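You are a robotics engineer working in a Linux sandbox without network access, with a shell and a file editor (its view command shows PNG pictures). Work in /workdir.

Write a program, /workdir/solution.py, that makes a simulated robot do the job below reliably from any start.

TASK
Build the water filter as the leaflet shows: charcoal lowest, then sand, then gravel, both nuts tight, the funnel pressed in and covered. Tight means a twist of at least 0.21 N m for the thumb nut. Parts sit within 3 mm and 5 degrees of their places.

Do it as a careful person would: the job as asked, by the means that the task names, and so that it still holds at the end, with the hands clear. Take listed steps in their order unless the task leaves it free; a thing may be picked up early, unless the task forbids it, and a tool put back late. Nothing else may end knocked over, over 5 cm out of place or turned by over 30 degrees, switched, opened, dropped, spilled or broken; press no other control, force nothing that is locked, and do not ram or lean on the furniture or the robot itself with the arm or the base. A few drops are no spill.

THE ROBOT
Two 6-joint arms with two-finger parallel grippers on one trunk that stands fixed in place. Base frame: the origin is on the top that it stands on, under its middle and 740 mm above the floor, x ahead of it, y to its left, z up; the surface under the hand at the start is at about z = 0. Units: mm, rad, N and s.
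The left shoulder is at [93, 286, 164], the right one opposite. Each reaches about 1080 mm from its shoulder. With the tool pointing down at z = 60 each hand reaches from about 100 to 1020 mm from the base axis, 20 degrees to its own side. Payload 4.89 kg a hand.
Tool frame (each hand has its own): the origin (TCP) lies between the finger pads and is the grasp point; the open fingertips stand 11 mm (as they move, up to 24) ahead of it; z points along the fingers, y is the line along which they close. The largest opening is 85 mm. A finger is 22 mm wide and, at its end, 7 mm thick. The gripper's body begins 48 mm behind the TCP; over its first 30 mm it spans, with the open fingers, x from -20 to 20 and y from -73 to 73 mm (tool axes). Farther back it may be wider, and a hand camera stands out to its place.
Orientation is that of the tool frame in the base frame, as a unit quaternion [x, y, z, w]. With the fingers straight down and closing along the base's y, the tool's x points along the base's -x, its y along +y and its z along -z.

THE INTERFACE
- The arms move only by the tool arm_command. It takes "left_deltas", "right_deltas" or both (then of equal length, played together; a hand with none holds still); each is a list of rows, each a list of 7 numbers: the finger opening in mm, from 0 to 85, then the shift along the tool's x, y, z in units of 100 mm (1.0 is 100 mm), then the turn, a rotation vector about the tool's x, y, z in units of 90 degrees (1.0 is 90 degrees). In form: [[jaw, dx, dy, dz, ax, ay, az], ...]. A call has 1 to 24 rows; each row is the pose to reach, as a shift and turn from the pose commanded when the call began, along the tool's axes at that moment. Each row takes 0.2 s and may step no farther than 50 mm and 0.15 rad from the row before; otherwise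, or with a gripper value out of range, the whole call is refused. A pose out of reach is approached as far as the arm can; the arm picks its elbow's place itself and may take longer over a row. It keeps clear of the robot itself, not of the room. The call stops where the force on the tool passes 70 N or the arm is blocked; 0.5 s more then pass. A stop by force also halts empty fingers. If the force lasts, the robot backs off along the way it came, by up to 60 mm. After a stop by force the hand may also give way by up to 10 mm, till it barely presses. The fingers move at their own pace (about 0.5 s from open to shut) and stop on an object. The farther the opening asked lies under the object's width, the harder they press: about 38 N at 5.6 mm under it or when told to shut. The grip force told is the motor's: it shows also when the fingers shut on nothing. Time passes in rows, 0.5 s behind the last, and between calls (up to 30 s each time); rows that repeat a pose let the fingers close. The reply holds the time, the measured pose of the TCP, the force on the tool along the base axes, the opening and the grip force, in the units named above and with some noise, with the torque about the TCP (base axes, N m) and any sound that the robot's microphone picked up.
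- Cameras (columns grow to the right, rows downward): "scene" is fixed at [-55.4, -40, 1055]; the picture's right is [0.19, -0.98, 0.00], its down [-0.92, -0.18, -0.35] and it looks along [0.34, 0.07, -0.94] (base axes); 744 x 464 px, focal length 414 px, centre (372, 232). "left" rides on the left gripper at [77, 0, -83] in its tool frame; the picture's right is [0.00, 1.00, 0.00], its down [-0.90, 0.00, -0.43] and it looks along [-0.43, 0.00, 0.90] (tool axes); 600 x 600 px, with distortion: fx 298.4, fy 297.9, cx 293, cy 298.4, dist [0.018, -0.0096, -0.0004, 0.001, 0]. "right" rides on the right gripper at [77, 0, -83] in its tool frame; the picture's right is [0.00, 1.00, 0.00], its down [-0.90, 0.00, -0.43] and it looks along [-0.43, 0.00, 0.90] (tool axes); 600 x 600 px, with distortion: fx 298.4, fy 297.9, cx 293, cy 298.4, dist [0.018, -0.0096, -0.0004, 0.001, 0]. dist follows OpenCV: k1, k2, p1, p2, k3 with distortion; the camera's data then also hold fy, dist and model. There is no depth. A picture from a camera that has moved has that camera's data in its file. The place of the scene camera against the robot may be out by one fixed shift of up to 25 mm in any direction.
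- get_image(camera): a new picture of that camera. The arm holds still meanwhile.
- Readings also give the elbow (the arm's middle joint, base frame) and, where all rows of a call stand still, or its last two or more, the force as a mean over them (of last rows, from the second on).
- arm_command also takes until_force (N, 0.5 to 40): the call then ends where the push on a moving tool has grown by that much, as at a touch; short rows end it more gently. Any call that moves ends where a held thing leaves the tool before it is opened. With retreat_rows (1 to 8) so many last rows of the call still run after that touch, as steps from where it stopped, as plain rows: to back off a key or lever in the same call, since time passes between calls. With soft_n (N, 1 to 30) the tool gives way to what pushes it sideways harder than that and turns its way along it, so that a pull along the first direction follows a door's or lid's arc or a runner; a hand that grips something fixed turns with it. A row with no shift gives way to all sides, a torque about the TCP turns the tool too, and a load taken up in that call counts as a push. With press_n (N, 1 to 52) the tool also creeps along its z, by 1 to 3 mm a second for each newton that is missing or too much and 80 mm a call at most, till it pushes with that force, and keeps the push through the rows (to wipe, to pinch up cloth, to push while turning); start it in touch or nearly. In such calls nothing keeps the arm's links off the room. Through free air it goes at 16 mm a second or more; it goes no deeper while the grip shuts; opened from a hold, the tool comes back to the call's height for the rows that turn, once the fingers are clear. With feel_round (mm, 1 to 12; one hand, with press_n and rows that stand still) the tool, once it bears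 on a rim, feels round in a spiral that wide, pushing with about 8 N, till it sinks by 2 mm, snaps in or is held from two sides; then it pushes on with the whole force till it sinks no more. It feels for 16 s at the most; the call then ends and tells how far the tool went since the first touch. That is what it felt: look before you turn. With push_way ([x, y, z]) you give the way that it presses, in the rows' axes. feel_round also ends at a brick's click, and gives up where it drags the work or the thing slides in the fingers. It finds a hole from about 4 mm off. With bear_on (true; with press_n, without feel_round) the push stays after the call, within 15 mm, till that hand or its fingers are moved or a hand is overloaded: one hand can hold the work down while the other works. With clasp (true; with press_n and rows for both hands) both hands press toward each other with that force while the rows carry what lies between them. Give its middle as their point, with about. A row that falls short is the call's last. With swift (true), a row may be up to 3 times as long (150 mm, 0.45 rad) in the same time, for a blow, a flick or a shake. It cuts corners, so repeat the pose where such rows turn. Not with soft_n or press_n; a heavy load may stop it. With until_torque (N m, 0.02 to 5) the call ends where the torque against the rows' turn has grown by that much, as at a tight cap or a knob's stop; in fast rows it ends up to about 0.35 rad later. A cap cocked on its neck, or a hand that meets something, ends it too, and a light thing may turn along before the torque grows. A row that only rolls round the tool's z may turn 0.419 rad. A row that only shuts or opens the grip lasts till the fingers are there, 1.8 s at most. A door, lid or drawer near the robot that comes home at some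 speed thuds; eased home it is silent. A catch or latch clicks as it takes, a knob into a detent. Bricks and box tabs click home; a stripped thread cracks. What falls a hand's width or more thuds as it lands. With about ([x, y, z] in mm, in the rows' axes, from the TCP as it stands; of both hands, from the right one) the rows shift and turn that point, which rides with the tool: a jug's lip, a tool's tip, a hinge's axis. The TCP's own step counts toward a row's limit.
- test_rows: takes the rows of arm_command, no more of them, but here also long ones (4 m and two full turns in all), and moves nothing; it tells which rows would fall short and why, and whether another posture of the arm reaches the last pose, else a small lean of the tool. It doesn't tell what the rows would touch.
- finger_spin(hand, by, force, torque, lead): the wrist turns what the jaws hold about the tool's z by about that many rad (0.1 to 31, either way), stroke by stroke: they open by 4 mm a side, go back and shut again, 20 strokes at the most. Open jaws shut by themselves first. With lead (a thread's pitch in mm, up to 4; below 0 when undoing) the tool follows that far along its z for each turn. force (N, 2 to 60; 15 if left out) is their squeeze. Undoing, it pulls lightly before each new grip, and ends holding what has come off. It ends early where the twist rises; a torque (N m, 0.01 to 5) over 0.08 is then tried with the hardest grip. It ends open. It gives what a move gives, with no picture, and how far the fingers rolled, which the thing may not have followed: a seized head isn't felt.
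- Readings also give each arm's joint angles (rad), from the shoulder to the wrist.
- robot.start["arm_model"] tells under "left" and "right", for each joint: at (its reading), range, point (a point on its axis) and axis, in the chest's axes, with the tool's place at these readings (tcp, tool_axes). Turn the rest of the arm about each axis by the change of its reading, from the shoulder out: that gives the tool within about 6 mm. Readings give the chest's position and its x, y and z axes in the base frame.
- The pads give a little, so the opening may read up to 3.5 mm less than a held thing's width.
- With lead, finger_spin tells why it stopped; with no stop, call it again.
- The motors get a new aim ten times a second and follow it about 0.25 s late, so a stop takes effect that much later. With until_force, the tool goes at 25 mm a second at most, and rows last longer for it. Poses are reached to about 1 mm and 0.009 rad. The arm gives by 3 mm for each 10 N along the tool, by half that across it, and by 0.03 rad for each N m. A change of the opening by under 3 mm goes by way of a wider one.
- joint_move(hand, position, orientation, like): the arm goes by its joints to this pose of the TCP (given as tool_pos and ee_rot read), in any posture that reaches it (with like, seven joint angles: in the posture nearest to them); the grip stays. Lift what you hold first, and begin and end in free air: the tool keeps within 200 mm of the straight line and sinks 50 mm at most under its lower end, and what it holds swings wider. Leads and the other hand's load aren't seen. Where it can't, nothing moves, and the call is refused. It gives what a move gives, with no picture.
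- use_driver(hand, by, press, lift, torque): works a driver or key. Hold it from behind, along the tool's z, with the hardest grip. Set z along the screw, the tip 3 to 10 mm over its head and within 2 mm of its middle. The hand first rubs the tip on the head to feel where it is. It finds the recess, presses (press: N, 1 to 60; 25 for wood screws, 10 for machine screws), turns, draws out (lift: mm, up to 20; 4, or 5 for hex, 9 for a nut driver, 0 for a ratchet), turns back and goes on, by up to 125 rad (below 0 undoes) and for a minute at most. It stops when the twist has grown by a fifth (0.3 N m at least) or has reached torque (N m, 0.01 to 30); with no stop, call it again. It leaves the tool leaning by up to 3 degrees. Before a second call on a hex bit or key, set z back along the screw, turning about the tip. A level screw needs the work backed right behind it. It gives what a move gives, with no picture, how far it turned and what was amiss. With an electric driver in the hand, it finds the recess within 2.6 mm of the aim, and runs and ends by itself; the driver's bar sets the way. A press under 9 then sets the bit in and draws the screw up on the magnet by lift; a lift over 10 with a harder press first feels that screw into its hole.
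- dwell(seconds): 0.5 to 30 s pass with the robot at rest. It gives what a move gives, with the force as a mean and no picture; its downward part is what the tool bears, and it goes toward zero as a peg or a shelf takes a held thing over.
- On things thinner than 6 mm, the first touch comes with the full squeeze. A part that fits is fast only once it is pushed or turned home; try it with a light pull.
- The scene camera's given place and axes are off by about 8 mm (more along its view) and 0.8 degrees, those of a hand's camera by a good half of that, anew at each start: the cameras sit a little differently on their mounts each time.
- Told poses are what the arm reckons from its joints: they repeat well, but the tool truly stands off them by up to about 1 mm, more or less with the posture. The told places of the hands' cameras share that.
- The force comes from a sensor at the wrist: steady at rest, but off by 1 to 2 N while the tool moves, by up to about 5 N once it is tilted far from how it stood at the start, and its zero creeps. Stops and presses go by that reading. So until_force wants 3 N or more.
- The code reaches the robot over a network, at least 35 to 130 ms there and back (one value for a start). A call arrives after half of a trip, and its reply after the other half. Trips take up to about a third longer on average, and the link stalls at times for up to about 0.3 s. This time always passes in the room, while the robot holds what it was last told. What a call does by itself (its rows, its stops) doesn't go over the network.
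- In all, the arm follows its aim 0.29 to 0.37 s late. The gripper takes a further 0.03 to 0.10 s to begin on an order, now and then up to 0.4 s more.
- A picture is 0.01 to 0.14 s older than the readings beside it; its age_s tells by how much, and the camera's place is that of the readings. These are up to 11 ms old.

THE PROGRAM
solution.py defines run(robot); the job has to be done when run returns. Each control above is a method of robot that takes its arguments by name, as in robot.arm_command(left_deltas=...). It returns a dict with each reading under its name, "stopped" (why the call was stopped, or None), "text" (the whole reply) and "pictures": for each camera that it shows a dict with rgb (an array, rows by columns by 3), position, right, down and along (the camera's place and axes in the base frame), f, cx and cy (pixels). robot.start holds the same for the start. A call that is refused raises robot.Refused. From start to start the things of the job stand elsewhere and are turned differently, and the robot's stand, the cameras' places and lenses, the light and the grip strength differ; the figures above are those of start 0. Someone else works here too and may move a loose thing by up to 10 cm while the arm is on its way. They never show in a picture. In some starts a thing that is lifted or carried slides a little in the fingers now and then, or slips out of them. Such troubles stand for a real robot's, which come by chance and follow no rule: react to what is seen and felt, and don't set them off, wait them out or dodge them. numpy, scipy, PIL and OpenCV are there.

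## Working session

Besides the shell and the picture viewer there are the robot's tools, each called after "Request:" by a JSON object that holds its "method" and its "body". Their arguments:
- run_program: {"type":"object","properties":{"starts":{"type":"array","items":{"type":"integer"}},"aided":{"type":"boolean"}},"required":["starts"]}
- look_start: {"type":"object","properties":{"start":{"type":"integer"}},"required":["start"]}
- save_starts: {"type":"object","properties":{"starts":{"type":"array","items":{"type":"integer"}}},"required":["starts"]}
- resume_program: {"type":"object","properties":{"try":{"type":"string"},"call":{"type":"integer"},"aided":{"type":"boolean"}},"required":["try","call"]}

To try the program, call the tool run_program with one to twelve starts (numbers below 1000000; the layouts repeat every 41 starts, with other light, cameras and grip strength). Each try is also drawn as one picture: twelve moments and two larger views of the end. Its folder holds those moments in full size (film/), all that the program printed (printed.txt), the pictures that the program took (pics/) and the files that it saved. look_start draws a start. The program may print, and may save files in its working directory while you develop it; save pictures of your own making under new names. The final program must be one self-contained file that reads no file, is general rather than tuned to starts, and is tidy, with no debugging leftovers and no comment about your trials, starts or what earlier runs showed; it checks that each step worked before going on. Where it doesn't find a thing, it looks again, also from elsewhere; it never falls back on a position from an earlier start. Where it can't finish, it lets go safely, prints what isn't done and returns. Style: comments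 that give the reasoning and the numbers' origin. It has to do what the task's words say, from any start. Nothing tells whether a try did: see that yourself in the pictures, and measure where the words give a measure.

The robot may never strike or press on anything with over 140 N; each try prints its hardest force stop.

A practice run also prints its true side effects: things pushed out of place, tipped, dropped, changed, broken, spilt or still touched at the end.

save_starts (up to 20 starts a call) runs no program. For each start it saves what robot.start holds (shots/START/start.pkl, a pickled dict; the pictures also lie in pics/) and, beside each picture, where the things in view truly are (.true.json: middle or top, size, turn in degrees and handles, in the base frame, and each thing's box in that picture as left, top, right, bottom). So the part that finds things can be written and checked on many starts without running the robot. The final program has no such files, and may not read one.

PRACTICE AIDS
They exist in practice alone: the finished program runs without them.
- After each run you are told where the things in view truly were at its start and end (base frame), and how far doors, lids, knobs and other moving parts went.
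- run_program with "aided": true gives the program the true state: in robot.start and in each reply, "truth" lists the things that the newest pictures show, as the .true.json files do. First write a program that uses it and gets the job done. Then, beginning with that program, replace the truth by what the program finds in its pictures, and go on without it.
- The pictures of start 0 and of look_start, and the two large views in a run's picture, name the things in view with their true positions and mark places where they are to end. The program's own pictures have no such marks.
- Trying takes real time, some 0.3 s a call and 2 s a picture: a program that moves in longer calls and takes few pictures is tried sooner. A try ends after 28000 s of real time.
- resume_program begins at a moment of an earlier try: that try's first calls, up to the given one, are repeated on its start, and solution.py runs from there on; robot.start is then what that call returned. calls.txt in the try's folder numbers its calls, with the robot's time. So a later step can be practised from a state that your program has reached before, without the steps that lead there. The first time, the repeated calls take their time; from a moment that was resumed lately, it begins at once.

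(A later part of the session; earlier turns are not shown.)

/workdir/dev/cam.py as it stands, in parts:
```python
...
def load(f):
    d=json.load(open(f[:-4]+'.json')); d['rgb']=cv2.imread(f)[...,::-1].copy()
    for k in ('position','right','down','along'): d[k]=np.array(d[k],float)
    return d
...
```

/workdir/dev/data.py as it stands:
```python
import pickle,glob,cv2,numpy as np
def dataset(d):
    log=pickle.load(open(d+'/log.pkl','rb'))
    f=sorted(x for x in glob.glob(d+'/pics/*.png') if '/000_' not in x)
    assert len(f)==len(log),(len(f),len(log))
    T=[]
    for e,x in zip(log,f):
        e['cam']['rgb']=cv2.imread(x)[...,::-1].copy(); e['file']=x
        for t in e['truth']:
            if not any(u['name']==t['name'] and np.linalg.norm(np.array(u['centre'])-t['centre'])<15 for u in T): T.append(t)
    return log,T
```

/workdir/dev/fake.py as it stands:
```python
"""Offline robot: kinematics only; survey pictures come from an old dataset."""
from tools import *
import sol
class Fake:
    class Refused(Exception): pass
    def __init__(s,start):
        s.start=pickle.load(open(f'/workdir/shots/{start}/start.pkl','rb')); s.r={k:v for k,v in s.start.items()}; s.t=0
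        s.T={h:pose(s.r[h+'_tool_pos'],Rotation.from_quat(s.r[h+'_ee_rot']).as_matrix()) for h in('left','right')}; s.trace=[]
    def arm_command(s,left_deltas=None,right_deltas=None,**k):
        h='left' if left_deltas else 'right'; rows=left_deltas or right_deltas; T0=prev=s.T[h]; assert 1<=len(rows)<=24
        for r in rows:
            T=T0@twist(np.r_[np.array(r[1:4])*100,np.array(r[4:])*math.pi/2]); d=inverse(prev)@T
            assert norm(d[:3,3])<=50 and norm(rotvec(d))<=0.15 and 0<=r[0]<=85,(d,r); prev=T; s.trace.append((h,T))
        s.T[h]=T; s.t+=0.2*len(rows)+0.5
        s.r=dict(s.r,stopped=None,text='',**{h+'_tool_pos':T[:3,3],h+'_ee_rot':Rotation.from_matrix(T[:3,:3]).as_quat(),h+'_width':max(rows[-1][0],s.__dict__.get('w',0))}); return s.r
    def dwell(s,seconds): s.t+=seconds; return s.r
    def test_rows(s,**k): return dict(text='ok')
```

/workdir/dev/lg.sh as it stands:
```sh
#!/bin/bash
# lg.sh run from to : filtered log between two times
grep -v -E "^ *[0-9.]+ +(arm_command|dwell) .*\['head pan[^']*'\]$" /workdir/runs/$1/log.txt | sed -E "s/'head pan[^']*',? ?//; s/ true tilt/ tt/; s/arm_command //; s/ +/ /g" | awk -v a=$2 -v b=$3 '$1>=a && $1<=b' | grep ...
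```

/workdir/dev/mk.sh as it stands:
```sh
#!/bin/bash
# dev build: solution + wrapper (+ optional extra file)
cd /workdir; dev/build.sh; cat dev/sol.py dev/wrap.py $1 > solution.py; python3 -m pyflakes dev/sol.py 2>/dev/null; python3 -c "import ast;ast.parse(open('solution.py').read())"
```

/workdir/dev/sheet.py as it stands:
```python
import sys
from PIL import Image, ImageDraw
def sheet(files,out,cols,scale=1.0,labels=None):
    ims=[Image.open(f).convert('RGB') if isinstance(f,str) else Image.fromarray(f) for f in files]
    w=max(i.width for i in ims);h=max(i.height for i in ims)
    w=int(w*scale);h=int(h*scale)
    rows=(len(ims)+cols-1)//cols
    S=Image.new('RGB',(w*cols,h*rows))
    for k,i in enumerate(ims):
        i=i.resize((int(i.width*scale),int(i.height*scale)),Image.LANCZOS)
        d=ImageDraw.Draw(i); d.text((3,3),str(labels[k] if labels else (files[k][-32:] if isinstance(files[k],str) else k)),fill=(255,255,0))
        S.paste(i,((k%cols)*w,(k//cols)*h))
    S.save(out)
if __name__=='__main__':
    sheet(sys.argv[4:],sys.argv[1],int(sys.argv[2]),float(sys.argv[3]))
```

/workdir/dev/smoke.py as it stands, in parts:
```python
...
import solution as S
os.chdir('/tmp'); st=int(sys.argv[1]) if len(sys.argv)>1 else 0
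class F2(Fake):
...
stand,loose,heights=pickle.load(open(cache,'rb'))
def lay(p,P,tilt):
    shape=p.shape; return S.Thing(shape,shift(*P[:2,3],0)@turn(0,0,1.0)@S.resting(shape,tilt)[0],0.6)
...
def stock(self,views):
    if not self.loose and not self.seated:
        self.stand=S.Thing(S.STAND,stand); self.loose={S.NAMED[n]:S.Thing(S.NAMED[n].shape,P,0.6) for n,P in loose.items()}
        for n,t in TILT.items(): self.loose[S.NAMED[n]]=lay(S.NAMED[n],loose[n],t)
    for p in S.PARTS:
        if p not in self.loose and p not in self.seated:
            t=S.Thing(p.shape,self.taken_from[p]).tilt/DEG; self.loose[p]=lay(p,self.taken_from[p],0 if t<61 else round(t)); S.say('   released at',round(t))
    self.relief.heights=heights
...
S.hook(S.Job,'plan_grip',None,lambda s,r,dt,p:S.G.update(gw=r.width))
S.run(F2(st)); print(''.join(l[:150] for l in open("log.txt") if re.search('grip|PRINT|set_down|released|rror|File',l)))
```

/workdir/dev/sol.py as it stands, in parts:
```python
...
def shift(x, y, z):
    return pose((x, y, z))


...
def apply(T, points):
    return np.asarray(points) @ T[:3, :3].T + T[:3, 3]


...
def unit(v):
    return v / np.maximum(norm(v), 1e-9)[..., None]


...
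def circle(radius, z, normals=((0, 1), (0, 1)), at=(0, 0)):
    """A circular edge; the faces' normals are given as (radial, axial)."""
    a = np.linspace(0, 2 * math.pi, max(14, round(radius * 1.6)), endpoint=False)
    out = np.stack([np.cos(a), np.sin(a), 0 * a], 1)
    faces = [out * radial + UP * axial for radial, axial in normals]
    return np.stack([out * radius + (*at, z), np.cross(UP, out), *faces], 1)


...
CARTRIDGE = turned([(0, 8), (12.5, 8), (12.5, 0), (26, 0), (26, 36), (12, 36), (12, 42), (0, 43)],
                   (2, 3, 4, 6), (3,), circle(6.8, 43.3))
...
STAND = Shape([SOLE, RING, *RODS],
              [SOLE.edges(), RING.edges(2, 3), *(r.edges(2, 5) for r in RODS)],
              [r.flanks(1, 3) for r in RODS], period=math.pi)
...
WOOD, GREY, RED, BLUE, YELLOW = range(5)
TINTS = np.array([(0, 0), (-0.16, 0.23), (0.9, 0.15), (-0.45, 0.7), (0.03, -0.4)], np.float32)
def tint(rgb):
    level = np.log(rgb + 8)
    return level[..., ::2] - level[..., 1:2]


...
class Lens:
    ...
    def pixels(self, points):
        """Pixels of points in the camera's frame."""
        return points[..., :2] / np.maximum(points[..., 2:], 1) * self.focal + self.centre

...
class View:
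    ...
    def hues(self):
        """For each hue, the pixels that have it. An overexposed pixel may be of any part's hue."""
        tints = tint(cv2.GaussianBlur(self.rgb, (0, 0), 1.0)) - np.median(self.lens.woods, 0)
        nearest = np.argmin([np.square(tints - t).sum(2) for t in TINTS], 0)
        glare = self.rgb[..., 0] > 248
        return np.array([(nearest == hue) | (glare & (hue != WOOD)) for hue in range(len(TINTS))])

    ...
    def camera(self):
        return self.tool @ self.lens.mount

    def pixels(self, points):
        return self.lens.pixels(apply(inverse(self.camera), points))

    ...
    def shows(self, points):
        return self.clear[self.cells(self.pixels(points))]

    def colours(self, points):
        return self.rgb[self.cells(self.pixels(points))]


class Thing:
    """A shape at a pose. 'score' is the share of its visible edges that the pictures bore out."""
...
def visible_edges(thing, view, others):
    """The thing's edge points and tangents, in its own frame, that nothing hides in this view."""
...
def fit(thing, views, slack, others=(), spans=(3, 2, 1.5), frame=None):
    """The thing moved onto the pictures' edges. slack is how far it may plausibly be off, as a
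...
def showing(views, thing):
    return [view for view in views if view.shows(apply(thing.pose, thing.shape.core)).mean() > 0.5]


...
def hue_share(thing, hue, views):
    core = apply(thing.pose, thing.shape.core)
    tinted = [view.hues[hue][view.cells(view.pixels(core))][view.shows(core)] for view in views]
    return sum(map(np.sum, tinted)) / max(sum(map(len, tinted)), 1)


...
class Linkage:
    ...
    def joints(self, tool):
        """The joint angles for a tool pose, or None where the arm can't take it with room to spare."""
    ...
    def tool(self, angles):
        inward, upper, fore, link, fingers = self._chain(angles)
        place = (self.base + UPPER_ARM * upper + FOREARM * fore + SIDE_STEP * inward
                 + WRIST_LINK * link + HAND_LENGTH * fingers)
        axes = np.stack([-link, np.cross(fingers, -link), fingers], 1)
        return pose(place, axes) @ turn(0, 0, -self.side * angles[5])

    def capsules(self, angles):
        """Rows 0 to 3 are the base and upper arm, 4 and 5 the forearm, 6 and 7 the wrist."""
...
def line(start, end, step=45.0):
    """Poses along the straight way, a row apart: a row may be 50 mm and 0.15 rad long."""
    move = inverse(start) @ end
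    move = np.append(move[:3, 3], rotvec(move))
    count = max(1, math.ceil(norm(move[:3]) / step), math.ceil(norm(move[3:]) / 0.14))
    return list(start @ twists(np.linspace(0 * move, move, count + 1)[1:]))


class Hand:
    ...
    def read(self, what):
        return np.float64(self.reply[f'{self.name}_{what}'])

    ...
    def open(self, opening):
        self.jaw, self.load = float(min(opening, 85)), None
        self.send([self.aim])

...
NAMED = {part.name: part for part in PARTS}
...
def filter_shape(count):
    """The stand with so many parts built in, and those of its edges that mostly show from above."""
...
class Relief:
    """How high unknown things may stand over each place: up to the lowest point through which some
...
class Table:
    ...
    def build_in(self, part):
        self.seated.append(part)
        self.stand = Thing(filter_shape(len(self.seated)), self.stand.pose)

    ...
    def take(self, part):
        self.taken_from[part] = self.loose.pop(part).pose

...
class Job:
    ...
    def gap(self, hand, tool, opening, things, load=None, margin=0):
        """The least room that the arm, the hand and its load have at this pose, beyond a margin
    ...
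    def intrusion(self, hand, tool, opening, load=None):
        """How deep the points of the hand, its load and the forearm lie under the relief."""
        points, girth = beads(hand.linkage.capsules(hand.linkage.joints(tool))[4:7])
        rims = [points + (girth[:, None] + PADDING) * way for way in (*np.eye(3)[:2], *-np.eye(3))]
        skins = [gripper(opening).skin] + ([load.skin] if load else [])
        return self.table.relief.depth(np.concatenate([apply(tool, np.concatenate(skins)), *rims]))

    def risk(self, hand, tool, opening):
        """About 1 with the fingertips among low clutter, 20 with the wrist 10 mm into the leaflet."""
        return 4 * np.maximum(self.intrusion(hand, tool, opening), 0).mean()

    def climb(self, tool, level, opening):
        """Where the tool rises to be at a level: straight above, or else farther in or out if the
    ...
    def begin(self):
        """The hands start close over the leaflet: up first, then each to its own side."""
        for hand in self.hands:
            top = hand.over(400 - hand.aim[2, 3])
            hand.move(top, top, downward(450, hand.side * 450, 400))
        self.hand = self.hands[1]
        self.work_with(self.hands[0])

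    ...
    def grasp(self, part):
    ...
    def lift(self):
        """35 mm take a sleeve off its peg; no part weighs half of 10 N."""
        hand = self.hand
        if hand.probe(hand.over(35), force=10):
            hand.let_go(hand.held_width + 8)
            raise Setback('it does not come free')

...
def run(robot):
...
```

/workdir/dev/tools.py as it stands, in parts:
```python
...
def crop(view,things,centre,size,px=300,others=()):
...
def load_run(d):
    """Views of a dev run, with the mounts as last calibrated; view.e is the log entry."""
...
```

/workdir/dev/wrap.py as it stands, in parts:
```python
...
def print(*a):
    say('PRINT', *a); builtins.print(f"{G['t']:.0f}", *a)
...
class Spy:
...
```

```bash
cd /workdir; dev/lg.sh 019_start37 895 1760 190 | grep -v -E "stand 0|dwell|route [0-9]|survey:|grasp:"
```

```text
 896.1 insert:top plate pic 67
 899.8 {} [173.9, 297.2, 264.5] F [-1.0, 0.0, -1.3] w 22.1 ['stopped in row 7 (right hand): the held thing left the tool']
 901.2 PRINT top plate: it left the fingers
 991.9 cands top plate [(1.01, [171.0, 316.0, 21.0], 21)]
 991.9 top plate 0.81 at [171. 315.5 20.5] tilt 20.5 | err [ 0. 1.5 -0.5] tt 21 dyaw 0.4
 991.9 PRINT top plate: no hand can grip it where it lies
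1114.5 cands top plate [(0.86, [171.0, 316.0, 21.0], 21)]
1114.5 top plate 0.66 at [171.2 315.7 20.7] tilt 20.6 | err [ 0.2 1.7 -0.3] tt 21 dyaw 0.3
1114.5 PRINT top plate: no hand can grip it where it lies
1226.5 cands top plate [(0.88, [175.0, 313.0, 14.0], 159)]
1226.5 top plate 0.68 at [175.4 313.3 14.2] tilt 159.3 | err [ 4.4 -0.7 -6.8] tt 21 dyaw 0.2
1226.5 grip left w 54 spin -180 lean 135 tool lean 51 risk 1.6 prospect -18 cpu 0.1
1267.1 hover top plate 0.54 at [173.2 313.1 14.2] tilt 159.3 | err [ 2.2 -0.9 -6.8] tt 21 dyaw 0.2 moved [-0.5 -1.6 -1.5] [-0. -0. 0.]
1276.4 shut 54.1 18.5 [138.6 271.4 35. ] F [ 1.5 -0.6 2.4]
1278.9 insert:top plate pic 104
1278.9 set_down:top plate pic 104
1394.1 cands top plate [(0.99, [185.0, 72.0, 9.0], 180)]
1394.1 top plate 0.79 at [185.5 72.5 9.2] tilt 179.8 | err [-0.5 1.5 -0.8] tt 180 dyaw -0.4
1394.1 grip left w 32 spin 0 lean 135 tool lean 45 risk 0.1 prospect -18 cpu 0.3
1439.0 hover top plate 0.83 at [186.3 72.3 9.2] tilt 179.8 | err [ 0.3 1.3 -0.8] tt 180 dyaw -0.4 moved [-0.5 -0.6 -0.5] [ 0. -0. -0.]
1448.2 shut 54.1 21.2 [198. 77.9 26. ] F [-1. -0.8 -0.3]
1451.5 PRINT top plate: the fingers did not get hold of it
1544.4 cands top plate [(0.84, [185.0, 74.0, 20.0], 0)]
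1544.4 top plate 0.64 at [185.2 73.6 20.5] tilt 0.5 | err [-0.8 1.6 10.5] tt 180 dyaw 0.4
1544.4 grip right w 32 spin 30 lean 0 tool lean 0 risk 0.0 prospect 24.0 cpu 0.8
1583.2 hover top plate 0.59 at [184.5 73.5 20.5] tilt 0.5 | err [-1.5 1.5 10.5] tt 180 dyaw 0.4 moved [ 0.5 0.6 -0. ] [0. 0. 0.]
1592.8 {'until_force': 4} [184.5, 73.9, 40.8] F [-1.1, 0.4, 0.4] w 45.9 ['stopped in row 11 (right hand): TOUCH']
1595.1 shut 22.1 0.0 [184.6 73.9 43.4] F [-1.5 0.6 0.5]
1598.1 PRINT top plate: the fingers did not get hold of it
1688.4 cands top plate [(0.86, [186.0, 73.0, 9.0], 180)]
1688.4 top plate 0.66 at [186.4 72.7 9.2] tilt 179.8 | err [-0.6 1.7 -0.8] tt 180 dyaw 0.4
1688.4 grip left w 32 spin 180 lean 135 tool lean 45 risk 0.1 prospect -18 cpu 0.3
1734.7 hover top plate 0.84 at [186.2 72.4 9.2] tilt 179.8 | err [-0.8 1.4 -0.8] tt 180 dyaw 0.5 moved [-0.2 0.3 0.2] [-0. -0. -0.]
1743.9 shut 54.1 21.0 [198.2 76.6 25.7] F [-0.6 -0.1 -0.6]
1747.3 PRINT top plate: the fingers did not get hold of it
```

```bash
cd /workdir; grep -v -E "route None|set_down:|no free place|stand 0|dwell" runs/019_start16/log.txt | sed -E 's/ +/ /g' | awk '$1>250' | cut -c1-200 | head -12; grep "route None" runs/019_start16/log.txt | head -3; grep -c "route None" runs/019_start16/log.txt;  grep -v -E "route None|set_down:|no free place|stand 0|dwell" runs/019_start39/log.txt | sed -E 's/ +/ /g' | awk '$1>690' | cut -c1-200 | head -12; grep "route None" runs/019_start39/log.txt | head -3; grep -h test_rows runs/019_*/log.txt | cut -c1-200 | sort | uniq -c | sort -rn | head
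```

```text
 251.6 load cup 0.53 at [180.8 123.4 277.1] tilt 0.2 | err [-0.2 1.4 0.1] true tilt 0 moved [-0.8 1.2 -0. ] [ 0. -0. 0.]
 251.6 slid? cup 0.57 at [181. 122.6 275.2] tilt 0.1 | err [ 0. 0.6 -1.8] true tilt 0 moved [-0.8 0. 1.8] [-0. 0.2 0. ]
 264.0 load cup 0.55 at [180.2 125.5 53. ] tilt 0.2 | err [-0.8 1.5 -0. ] true tilt 0 moved [ 0.1 -0.1 -0. ] [ 0. -0. 0.]
 264.0 slid? cup 0.61 at [180.4 124.7 51.1] tilt 0.1 | err [-0.6 0.7 -1.9] true tilt 0 moved [-0.8 -0. 1.9] [ 0. 0.2 -0. ]
 267.8 arm_command {'until_force': 4} [180.5, 125.4, 58.8] F [-0.3, 0.5, -0.2] w 54.0 ['stopped in row 7 (left hand): TOUCH']
 267.8 lower True height 0.6
 270.3 inspect:cup pic 28
 271.5 off [-1.1 0. -0.2] cup 0.62 at [180.3 125. 37.4] tilt 0.1 | err [-0.7 2. -0.6] true tilt 0
 271.5 grasp:spout plate pic 29
 271.5 grip left w 54 spin -180 lean 45 tool lean 47 risk 0.6 prospect 0 cpu 0.3
 299.3 hover spout plate 0.78 at [215.6 440.7 16.9] tilt 24.3 | err [-0.4 0.7 -0.1] true tilt 25 dyaw -0.3 moved [0.2 0.7 0.3] [ 0.1 -0. 0.1]
 306.9 shut 54.5 42.4 [237. 489.9 37.2] F [ 2. -0.4 -0.3]
 308.9    route None to [270.  -95.3  79.2] cpu 4.7
 308.9    route None to [271.4 -64.3  79.2] cpu 4.8
 308.9    route None to [261.4 -94.3  79.2] cpu 4.6
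660
 692.8 load second sleeve 0.46 at [351.8 -42.3 286.2] tilt 0.3 | err [-0.2 -1.3 0.2] true tilt 0 moved [-0.1 0. -0. ] [-0. 0.3 0. ]
 692.8 slid? second sleeve 0.48 at [351.4 -43.1 287.8] tilt 0.2 | err [-0.6 -2.1 1.8] true tilt 0 moved [ 0.8 0.1 -1.6] [-0. -0.4 -0. ]
 706.1 arm_command {'until_force': 5} [352.7, -42.0, 192.1] F [-0.8, 0.0, 1.0] w 19.2 ['stopped in row 9 (right hand): TOUCH']
 706.1 lower True height -0.1
 709.1 inspect:second sleeve pic 65
 710.5 off [-0.5 -0.5 2.4] second sleeve 0.49 at [351.3 -43.5 145.1] tilt 0.3 | err [-1.7 -1.5 3.1] true tilt 0
 710.5 grasp:top plate pic 66
 710.5 grip left w 32 spin 90 lean 60 tool lean 61 risk 6.1 prospect 22.8 cpu 0.7
 740.3 hover top plate 0.55 at [186.9 340.6 23.7] tilt 11.6 | err [ 2.9 1.6 -0.3] true tilt 12 dyaw 0.5 moved [ 1.7 0.6 -2.8] [-0.2 0. -0.1]
 749.7 shut 30.8 31.8 [200. 351.9 46.8] F [4.1 0. 1.2]
 752.0 insert:top plate pic 67
 752.0 PRINT top plate: there is no free way
 752.0    route None to [330.3  12.8 282.9] cpu 2.6
 752.0    route None to [168.2 -62.4  99.1] cpu 2.8
 752.0    route None to [168.2 -92.4  99.1] cpu 2.9
```

```bash
cd /workdir/dev; cat > mkcache.py <<'E'
"""caches the first survey's result of every run for smoke.py"""
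from tools import *
os.makedirs('/workdir/cache',exist_ok=True)
for d in sorted(glob.glob('/workdir/runs/0*_start*'),reverse=True):
    st=int(d.split('start')[-1])%41; f=f'/workdir/cache/{st}.pkl'
    if os.path.exists(f) or int(os.path.basename(d)[:3])<12 or not os.path.exists(d+'/log.pkl'): continue
    log=pickle.load(open(d+'/log.pkl','rb'))
    if len(log)<13 or not isinstance(log[12],dict) or len(log[12].get('loose',()))<12: continue
    log,V=load_run(d); e=log[12]
    things=[Thing(STAND,e['stand'])]+[Thing(NAMED[n].shape,P) for n,P in e['loose'].items()]
    truth={(t['name'],tuple(t['centre'])):t for x in log[:12] for t in x['truth']}
    pickle.dump((e['stand'],e['loose'],Relief([V[i] for i in range(12)],things).heights,list(truth.values())),open(f,'wb')); print(st,end=' ')
E
python3 mkcache.py; python3 - <<'E'
s=open('/workdir/dev/smoke.py').read()
i=s.index("cache=f"); j=s.index("def lay(")
s=s[:i]+"stand,loose,heights,truth=pickle.load(open(f'/workdir/cache/{st}.pkl','rb'))\n"+s[j:]
s=s.replace("os.chdir('/tmp');","import tempfile; os.chdir(tempfile.mkdtemp());")
s=s.replace("S.run(F2(st)); print(","if __name__=='__main__': S.run(F2(st)); print(")
open('/workdir/dev/smoke.py','w').write(s)
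E
cat > t28.py <<'E'
import sys; sys.argv=['x',sys.argv[1],*sys.argv[2:]]; name=sys.argv.pop(2)
from smoke import *
np.set_printoptions(precision=1,suppress=True,linewidth=200)
job=S.Job(S.Spy(F2(st))); S.G['part']=S.NAMED[name]; job.begin(); stock(job.table,[]); tb=job.table
for p in S.PARTS:
    if p.name==name: break
    tb.take(p); tb.build_in(p)
job.grasp(p); job.lift(); h=job.hand; print(S.TXT[-6:]); print(h.name,h.aim[:3,3],h.aim[:3,2],h.linkage.joints(h.aim))
for level in range(100,640,60):
    c=job.climb(h.aim,level,h.opening); print(level,c if c is None else c[:3,3], round(job.gap(h,shift(0,0,level-h.aim[2,3])@h.aim,h.opening,(),h.load,8),1))
E
./mk.sh; python3 t28.py 16 'spout plate'; python3 t28.py 39 'top plate'
```

```text
9 8 7 6 5 4 39 37 16 11 10 1 35 34 3 28 25 23 21 2 18 0 22 ['  11.4 grasp:spout plate pic 0', '  11.4    grip left w 54 spin -180 lean 45 tool lean 47 risk 0.6 prospect 0 cpu 0.4', '  28.9       hover spout plate 0.60 at [214.8 441.3  16.8] tilt 24.3 moved [0. 0. 0.] [0. 0. 0.]', '  35.9      shut 54.0 0.0 [235.4 490.8  36.5] F [0. 0. 0.]']
left [235.5 490.7  71.5] [-0.1 -0.7 -0.7] [-1.4 -0.2  2.5  1.5  1.5  2.6]
100 [346.8 535.6 100. ] -32.0
160 None -91.9
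220 None -89.4
280 None -70.5
340 None -45.7
400 None -25.1
460 None -11.7
520 None -9.2
580 None -23.6
['   9.8 grasp:top plate pic 0', '   9.8    grip left w 32 spin 90 lean 60 tool lean 61 risk 6.2 prospect 22.9 cpu 1.0', '  22.2       hover top plate 0.60 at [183.8 339.5  23.7] tilt 11.6 moved [0. 0. 0.] [ 0. -0.  0.]', '  29.4      shut 32.0 0.0 [196.4 350.   46.4] F [0. 0. 0.]']
left [196.4 350.1  81.3] [-0.7 -0.5 -0.5] [-0.6 -0.   2.5  1.4  1.6  2.9]
100 [223.1 336.4 100. ] -29.6
160 None -65.7
220 None -68.1
280 None -37.9
340 None -14.2
400 None 7.1
460 None 22.8
520 None 29.5
580 None 23.1
```

```bash
cd /workdir/dev; cat > t29.py <<'E'
import sys; sys.argv=['x','7']
from smoke import *
np.set_printoptions(precision=1,suppress=True,linewidth=200)
job=S.Job(S.Spy(F2(st))); stock(job.table,[]); tb=job.table; h=job.hands[1]
log,V=load_run('019_start7'); v=V[35]; T=v.tool.copy(); T[:3,3]=(357,-141.5,152.7)
q=h.linkage.joints(T); print(T[:3,2],q); print(h.linkage.capsules(q)[4:]); print('risk',job.risk(h,T,60),job.intrusion(h,T,60).max())
print([t for t in truth if t['name']=='leaflet'][0])
H=tb.relief.heights; im=cv2.resize((H[::-1,::-1]/290*255).astype(np.uint8),None,fx=6,fy=6,interpolation=0); im=cv2.cvtColor(im,cv2.COLOR_GRAY2BGR)
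px=lambda p:(int((760-p[1])*0.6+3),int((760-p[0])*0.6+3))
for c in h.linkage.capsules(q)[4:]: cv2.line(im,px(c[:3]),px(c[3:6]),(0,0,255),2)
cv2.circle(im,px(T[:3,3]),5,(0,255,0),-1)
a=cv2.resize(v.rgb[...,::-1].astype(np.uint8),(im.shape[0],)*2); cv2.imwrite('/workdir/view/a.png',np.hstack([im,a]))
E
python3 t29.py
```

```text
[-0.8 -0.2 -0.5] [0.3 0.5 1.6 1.  1.5 0.1]
[[ 233.3 -350.   545.8  557.9 -232.8  359.8   40. ]
 [ 564.7 -251.6  359.8  514.8 -113.4  359.8   40. ]
 [ 510.  -115.1  368.4  566.6  -94.7  264.6   40. ]
 [ 578.9  -92.6  283.2  477.2 -115.   223.4   40. ]]
risk 145.9645788591539 148.4334959849641
{'name': 'leaflet', 'centre': [552.0, -70.0, 133.0], 'size': [420.0, 193.0, 265.0], 'yaw': -87.0, 'tilt': 0, 'foot_top_z': [0.0, 265.0]}
```

View /workdir/view/a.png

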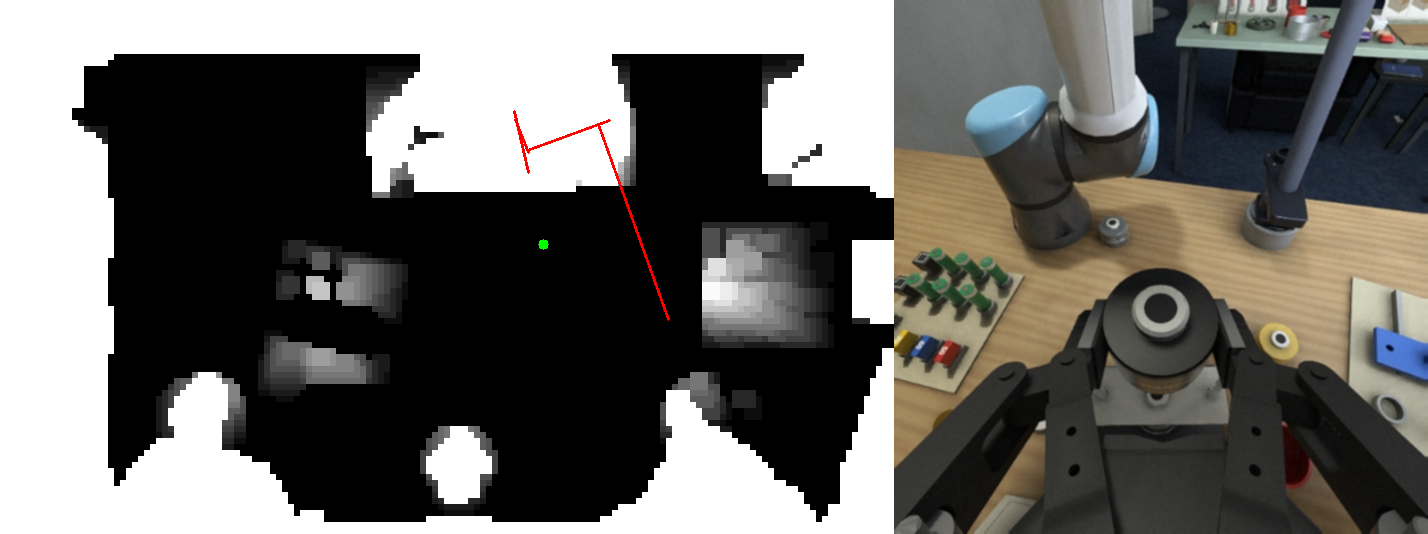

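```bash
cd /workdir; f(){ dev/lg.sh 019_start$1 $2 $3 180 | grep -v -E "dwell|route [0-9]|survey:|grasp:|slid"; echo; }; f 10 100 145 | grep -E "cup|sand|shut"; f 8 525 570; f 9 1040 1170; f 1 540 716 | grep -v "stand 0"; f 9 420 436
```

```text
 127.1 hover cup 0.58 at [405.4 -78.5 26. ] tilt 0.0 | err [ 0.4 -0.5 0. ] tt 0 moved [-0.3 0.4 0. ] [ 0. 0. -0.]
 135.2 shut 44.0 0.0 [405.5 -78.9 46.5] F [ 0.2 -0.2 0.6]
 137.8 PRINT cup: the fingers did not get hold of it
 528.0 stand 0.69 at [349.8 -12.3 111.9] tilt 0.1 | err [0.8 0.7 0.9] tt 0 dyaw -0.1
 528.0 cands charcoal [(0.84, [204.0, -78.0, 26.0], 90)]
 528.0 stock cpu 74 stand 0.69 at [349.8 -12.3 111.5] tilt 0.0 | err [0.8 0.7 0.5] tt 0 dyaw -0.1
 528.0 charcoal 0.64 at [203.9 -77.8 25.9] tilt 90.0 | err [ 0.9 1.2 -0.1] tt 90
 528.0 grip left w 52 spin 90 lean 45 tool lean 45 risk 0.1 prospect 19.0 cpu 1.9
 541.4 hover charcoal 0.74 at [204.3 -79. 25.9] tilt 90.0 | err [ 1.3 -0. -0.1] tt 90 moved [-0.9 -0.2 0.9] [ 0. -0. 0.]
 551.9 shut 50.8 36.8 [200.7 -72.1 31.1] F [ 0.9 -0.5 -0.7]
 554.3 insert:charcoal pic 58
 566.1 load charcoal 0.54 at [350. -12.6 272.6] tilt 0.4 | err [1. 0.4 0.6] tt 1 moved [-1.5 0.1 0. ] [0. 0. 0.]
 566.1 PRINT charcoal: the stand is not to be seen
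 566.1 set_down:charcoal pic 59

1043.8 stand 0.65 at [342.7 23.8 111.7] tilt 0.2 | err [-1.3 -0.2 0.7] tt 0 dyaw 0.3
1043.8 cands second sleeve [(0.48, [383.0, 80.0, 66.0], 0), (0.42, [307.0, 291.0, 9.0], 90), (0.42, [503.0, -139.0, 14.0], 90)]
1043.8 stock cpu 13 stand 0.65 at [342.7 23.8 111.5] tilt 0.0 | err [-1.3 -0.2 0.5] tt 0 dyaw 0.3
1043.8 second sleeve 0.28 at [383.2 80.4 66.1] tilt 0.0 | err [-0.8 0.4 0.1] tt 0
1043.8 grip right w 20 spin 45 lean 15 tool lean 15 risk 0.0 prospect 25.7 cpu 11.2
1087.3 hover second sleeve 0.46 at [383.7 79.1 66.1] tilt 0.0 | err [-0.3 -0.9 0.1] tt 0 moved [ 0.5 -1.3 0.1] [-0. 0. -0.]
1096.5 shut 19.6 31.8 [386. 81.6 115.5] F [-0.1 0.1 1. ]
1098.8 insert:second sleeve pic 99
1104.8 load second sleeve 0.46 at [344.8 -32.5 304.2] tilt 0.3 | err [-0.2 -0.5 0.2] tt 0 moved [ 0.6 -0.4 0. ] [0. 0.2 0. ]
1104.8 stand 0.59 at [344. 22.7 111.9] tilt 0.1 | err [-0. -1.3 0.9] tt 0 dyaw 0.1
1110.8 load second sleeve 0.46 at [345.7 -32.7 285.3] tilt 0.3 | err [-0.3 -0.7 0.3] tt 0 moved [0. 0.1 0. ] [0. 0.1 0. ]
1110.8 stand 0.62 at [343.7 23. 112.2] tilt 0.1 | err [-0.3 -1. 1.2] tt 0 dyaw 0.4
1124.6 {'until_force': 5} [347.2, -29.0, 191.5] F [-0.6, -1.1, 1.1] w 19.6 ['stopped in row 9 (right hand): TOUCH']
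1124.6 lower True height -0.5
1127.9 inspect:second sleeve pic 101
1129.3 stand 0.63 at [343.1 22.9 112.1] tilt 0.2 | err [-0.9 -1.1 1.1] tt 0 dyaw 1.0
1129.3 off [ 0.8 -0. 2.5] second sleeve 0.46 at [347.7 -32.8 145.4] tilt 0.2 | err [-0.3 -0.8 3.4] tt 0
1129.3 grip right w 54 spin 0 lean 15 tool lean 8 risk 0.4 prospect 26 cpu 1.1
1145.2 hover top plate 0.74 at [265.9 379.1 18.3] tilt 7.4 | err [-0.1 -0.9 -0.7] tt 7 dyaw 0.1 moved [ 1.7 -1.6 -0.2] [0. 0. 0.1]
1154.9 shut 54.0 33.2 [266. 421.8 22.7] F [-1.2 -0.2 0.9]
1157.4 insert:top plate pic 103
1164.0 load top plate 0.48 at [340.9 22.3 258.6] tilt 0.4 | err [-0.1 -0.7 -0.4] tt 0 dyaw 0.2 moved [ 0.4 -0.6 -0.5] [-0. 0.6 -0.3]
1164.0 PRINT top plate: the stand is not to be seen
1164.0 set_down:top plate pic 104

 540.4 {'until_force': 4} [202.4, 343.6, 35.6] F [0.2, 0.9, 1.4] w 46.4 ['stopped in row 10 (right hand): TOUCH']
 542.7 shut 32.7 35.0 [202.5 343.7 37.8] F [0. 1.5 0.3]
 545.0 insert:top plate pic 42
 546.9 {} [198.8, 329.3, 131.1] F [0.0, 1.1, 0.9] w 21.7 ['stopped in row 3 (right hand): the held thing left the tool']
 548.1 PRINT top plate: it left the fingers
 638.3 cands top plate [(0.94, [193.0, 344.0, 13.0], 8)]
 638.3 top plate 0.74 at [192.9 343.9 13.3] tilt 8.1 | err [ 0.9 -1.1 0.3] tt 8 dyaw -0.3
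 638.3 grip right w 32 spin 90 lean 15 tool lean 7 risk 0.0 prospect 21.3 cpu 0.6
 695.8 hover top plate 0.69 at [192.5 344.5 13.3] tilt 8.1 | err [ 0.5 -0.5 0.3] tt 8 dyaw -0.2 moved [-0.7 0.3 0.1] [-0. 0. -0.1]
 705.5 {'until_force': 4} [192.9, 342.5, 35.3] F [-0.5, 1.8, 0.9] w 46.4 ['stopped in row 12 (right hand): TOUCH']
 707.9 shut 32.7 34.0 [192.9 342.4 37.5] F [-0.5 2.3 0.2]
 710.5 {'until_force': 10} [197.0, 342.3, 69.4] F [6.0, 1.1, 0.2] w 33.1 ['stopped in row 7 (right hand): TOUCH']
 713.9 PRINT top plate: it does not come free

 426.3 hover charcoal 0.62 at [ 512.8 -288.2 21.4] tilt 0.0 | err [-0.2 -0.2 -0.6] tt 0 moved [0.5 0.2 0. ] [0. 0. 0.]
 430.8 {'until_force': 4} [512.2, -288.1, 52.9] F [-1.0, -0.3, 2.0] w 66.4 ['stopped in row 13 (right hand): TOUCH']
 434.2 PRINT charcoal: the fingers did not get hold of it
```

```bash
cd /workdir/dev; cat > t30.py <<'E'
from tools import *
rows=[]
def row(run,ids,name,size):
    log,V=load_run(run); r=[]
    for i in ids:
        t=[t for t in log[i]['truth'] if t['name']==name]
        if t and V[i].shows(np.array([t[0]['centre']],float))[0]: r.append(crop(V[i],[],t[0]['centre'],size,260))
    rows.append(np.hstack((r+[np.zeros((260,260,3),np.uint8)]*6)[:6]))
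row('019_start5',[55,80,*range(56,68)],'spout plate',100)
row('019_start7',[30,*range(18,30)],'spout plate',100)
row('019_start10',range(13,25),'sand cartridge',140)
cv2.imwrite('/workdir/view/a.png',np.vstack(rows)[...,::-1])
E
python3 t30.py
```

```text
(no output)
```

View /workdir/view/a.png

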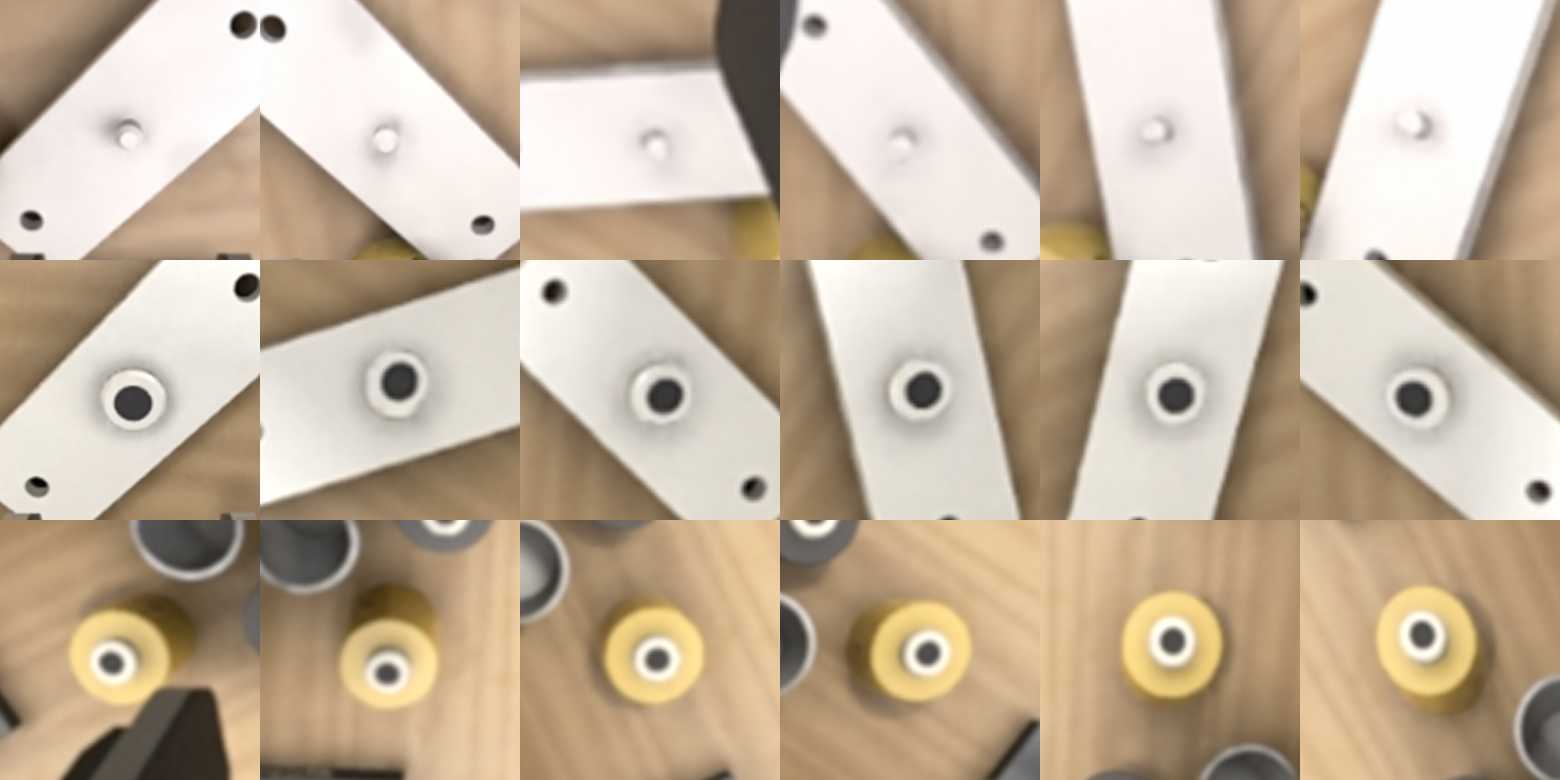

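```bash
cd /workdir/dev; cat > t31.py <<'E'
from tools import *
np.set_printoptions(precision=2,suppress=True,linewidth=200)
for d in sorted(glob.glob('/workdir/runs/01[49]_*')):
    log,V=load_run(d); e=log[12]; out=[]
    for n,pts in (('sand',circle(19,36)[:,0]),('sand',circle(26,18)[:,0]),('first nut',circle(10,15)[:,0])):
        th=Thing(NAMED[n].shape,e['loose'][n]); ts=[]
        for i in range(12):
            v=V[i]; p=apply(th.pose,pts)
            if pts[0,2]==18: p=p[(unit(v.camera[:3,3]-p)*unit((p-th.middle)*(1,1,0))).sum(1)>0.3]
            if len(p) and v.shows(p).all(): ts.append(np.median(tint(v.colours(p)),0)-np.median(v.lens.woods,0))
        out.append(np.median(ts,0) if ts else None)
    th=Thing(CARTRIDGE,e['loose']['sand'])
    print(os.path.basename(d),*out,'wood',np.median(V[0].lens.woods,0),'share %.2f'%hue_share(th,YELLOW,showing([V[i] for i in range(12)],th)))
E
python3 t31.py
```

```text
014_start0 [-0.03 -0.26] [ 0.04 -0.42] [ 0.03 -0.67] wood [ 0.21 -0.3 ] share 0.66
014_start16 [-0.02 -0.34] [ 0.06 -0.44] [ 0.1  -0.82] wood [ 0.16 -0.28] share 0.56
014_start18 [-0.02 -0.3 ] [ 0.06 -0.46] [-0.02 -0.56] wood [ 0.13 -0.24] share 0.42
014_start2 [-0.02 -0.32] [ 0.06 -0.45] [ 0.06 -0.73] wood [ 0.17 -0.23] share 0.49
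014_start21 [-0.02 -0.32] [ 0.06 -0.48] [ 0.02 -0.65] wood [ 0.19 -0.3 ] share 0.51
014_start23 [ 0.02 -0.33] [ 0.07 -0.45] [ 0.08 -0.74] wood [ 0.19 -0.3 ] share 0.64
014_start25 [-0.  -0.4] [ 0.04 -0.44] [ 0.08 -0.81] wood [ 0.17 -0.3 ] share 0.62
014_start28 [-0.03 -0.25] [ 0.04 -0.44] [ 0.08 -0.78] wood [ 0.24 -0.33] share 0.43
014_start3 [-0.03 -0.26] [ 0.03 -0.39] [ 0.01 -0.61] wood [ 0.16 -0.28] share 0.52
014_start34 [-0.02 -0.25] [ 0.04 -0.4 ] [ 0.09 -0.77] wood [ 0.17 -0.26] share 0.32
014_start35 [-0.02 -0.28] [ 0.07 -0.41] [ 0.01 -0.63] wood [ 0.15 -0.25] share 0.43
014_start7 [-0.03 -0.22] [ 0.06 -0.41] [ 0.01 -0.64] wood [ 0.18 -0.27] share 0.32
019_start1 [-0.03 -0.22] [ 0.04 -0.4 ] [ 0.08 -0.75] wood [ 0.19 -0.29] share 0.46
019_start10 [-0.05 -0.18] [ 0.05 -0.42] [-0.01 -0.61] wood [ 0.21 -0.3 ] share 0.24
019_start11 [-0.01 -0.34] None [ 0.09 -0.77] wood [ 0.14 -0.24] share 0.49
019_start16 [-0.02 -0.35] [ 0.06 -0.45] [ 0.1  -0.82] wood [ 0.16 -0.28] share 0.57
019_start37 [-0.03 -0.24] None [ 0.03 -0.65] wood [ 0.16 -0.28] share 0.32
019_start39 [-0.02 -0.24] [ 0.04 -0.43] [ 0.05 -0.68] wood [ 0.15 -0.26] share 0.52
019_start4 [-0.02 -0.33] [ 0.04 -0.44] [ 0.07 -0.74] wood [ 0.19 -0.24] share 0.59
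019_start5 [-0.04 -0.24] [ 0.05 -0.4 ] [ 0.04 -0.65] wood [ 0.2  -0.25] share 0.59
019_start6 [-0.04 -0.26] [ 0.07 -0.38] [ 0.12 -0.86] wood [ 0.19 -0.29] share 0.61
019_start7 [-0.03 -0.22] [ 0.06 -0.41] [ 0.01 -0.65] wood [ 0.18 -0.27] share 0.34
019_start8 [-0.03 -0.24] [ 0.05 -0.4 ] [ 0.03 -0.64] wood [ 0.21 -0.3 ] share 0.54
019_start9 [-0.02 -0.29] [ 0.07 -0.4 ] [ 0.   -0.54] wood [ 0.16 -0.26] share 0.46
```

```bash
cd /workdir/dev; cat > t32.py <<'E'
from tools import *
import sol
np.set_printoptions(precision=2,suppress=True,linewidth=200)
for d in ['019_start10','014_start34','019_start7','014_start25','019_start16','014_start23']:
    out=[]
    for y in ((0.03,-0.4),(0,-0.28),(-0.04,-0.24)):
        sol.TINTS[YELLOW]=y; log,V=load_run(d); e=log[12]; S=[V[i] for i in range(12)]; th=Thing(CARTRIDGE,e['loose']['sand'])
        out.append('share %.2f yellow %.3f wood %.3f'%(hue_share(th,YELLOW,showing(S,th)),np.mean([v.hues[YELLOW][v.clear].mean() for v in S]),np.mean([v.hues[WOOD][v.clear].mean() for v in S])))
    print(d,' | '.join(out))
print(CARTRIDGE.core)
E
python3 t32.py
```

```text
019_start10 share 0.24 yellow 0.006 wood 0.642 | share 0.38 yellow 0.007 wood 0.641 | share 0.44 yellow 0.008 wood 0.641
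014_start34 share 0.32 yellow 0.006 wood 0.638 | share 0.50 yellow 0.007 wood 0.636 | share 0.61 yellow 0.008 wood 0.636
019_start7 share 0.34 yellow 0.006 wood 0.615 | share 0.46 yellow 0.008 wood 0.614 | share 0.54 yellow 0.009 wood 0.613
014_start25 share 0.62 yellow 0.006 wood 0.640 | share 0.64 yellow 0.007 wood 0.639 | share 0.64 yellow 0.007 wood 0.639
019_start16 share 0.57 yellow 0.007 wood 0.638 | share 0.59 yellow 0.008 wood 0.637 | share 0.61 yellow 0.008 wood 0.637
014_start23 share 0.64 yellow 0.009 wood 0.549 | share 0.66 yellow 0.010 wood 0.547 | share 0.67 yellow 0.011 wood 0.547
[[ -1.46 -19.45  31.8 ]
 [ 17.57   8.46  20.55]
 [ -3.62  -8.24  36.3 ]
 [-19.28   2.91  16.05]
 [ 10.43   5.74   4.8 ]
 [ -6.88   1.46  10.8 ]
 [  1.46  19.45   6.59]
 [-17.57  -8.46  17.84]
 [  3.62   8.24   2.09]
 [ 19.28  -2.91  22.34]
 [-10.43  -5.74  33.59]
 [  6.88  -1.46  27.59]]
```

```bash
cd /workdir/dev; cat > t33.py <<'E'
from tools import *
ims=[]
for run,i,name in (('019_start8',58,'charcoal'),('019_start9',103,'top plate')):
    log,V=load_run(run); v=V[i]; e=v.e; st=Thing(filter_shape(len(e['seated'])),e['stand']); ld=Thing(NAMED[name].shape,v.tool@e['load'])
    p,_=visible_edges(st,v,[ld]); im=v.rgb.astype(np.uint8).copy()
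    for q in v.pixels(apply(st.pose,p)): cv2.circle(im,(int(q[0]),int(q[1])),1,(0,255,0),-1)
    print(len(p),fit(st,[v],(4,4,1,0.004,0.004,0.03),[ld],(5,3,2,1.5)).score); ims.append(im)
cv2.imwrite('/workdir/view/a.png',np.hstack(ims)[...,::-1])
E
python3 t33.py; cat ../runs/01[49]_*/log.txt | grep -E "^ *[0-9.]+ {6}stand" | awk '{print int($3*20)/20}' | sort -n | uniq -c | tr '\n' ';'
```

```text
14 0.0
0 0.0
      1 0.35;      1 0.4;      8 0.45;     30 0.5;     77 0.55;    163 0.6;    243 0.65;    146 0.7;     38 0.75;      2 0.8;
```

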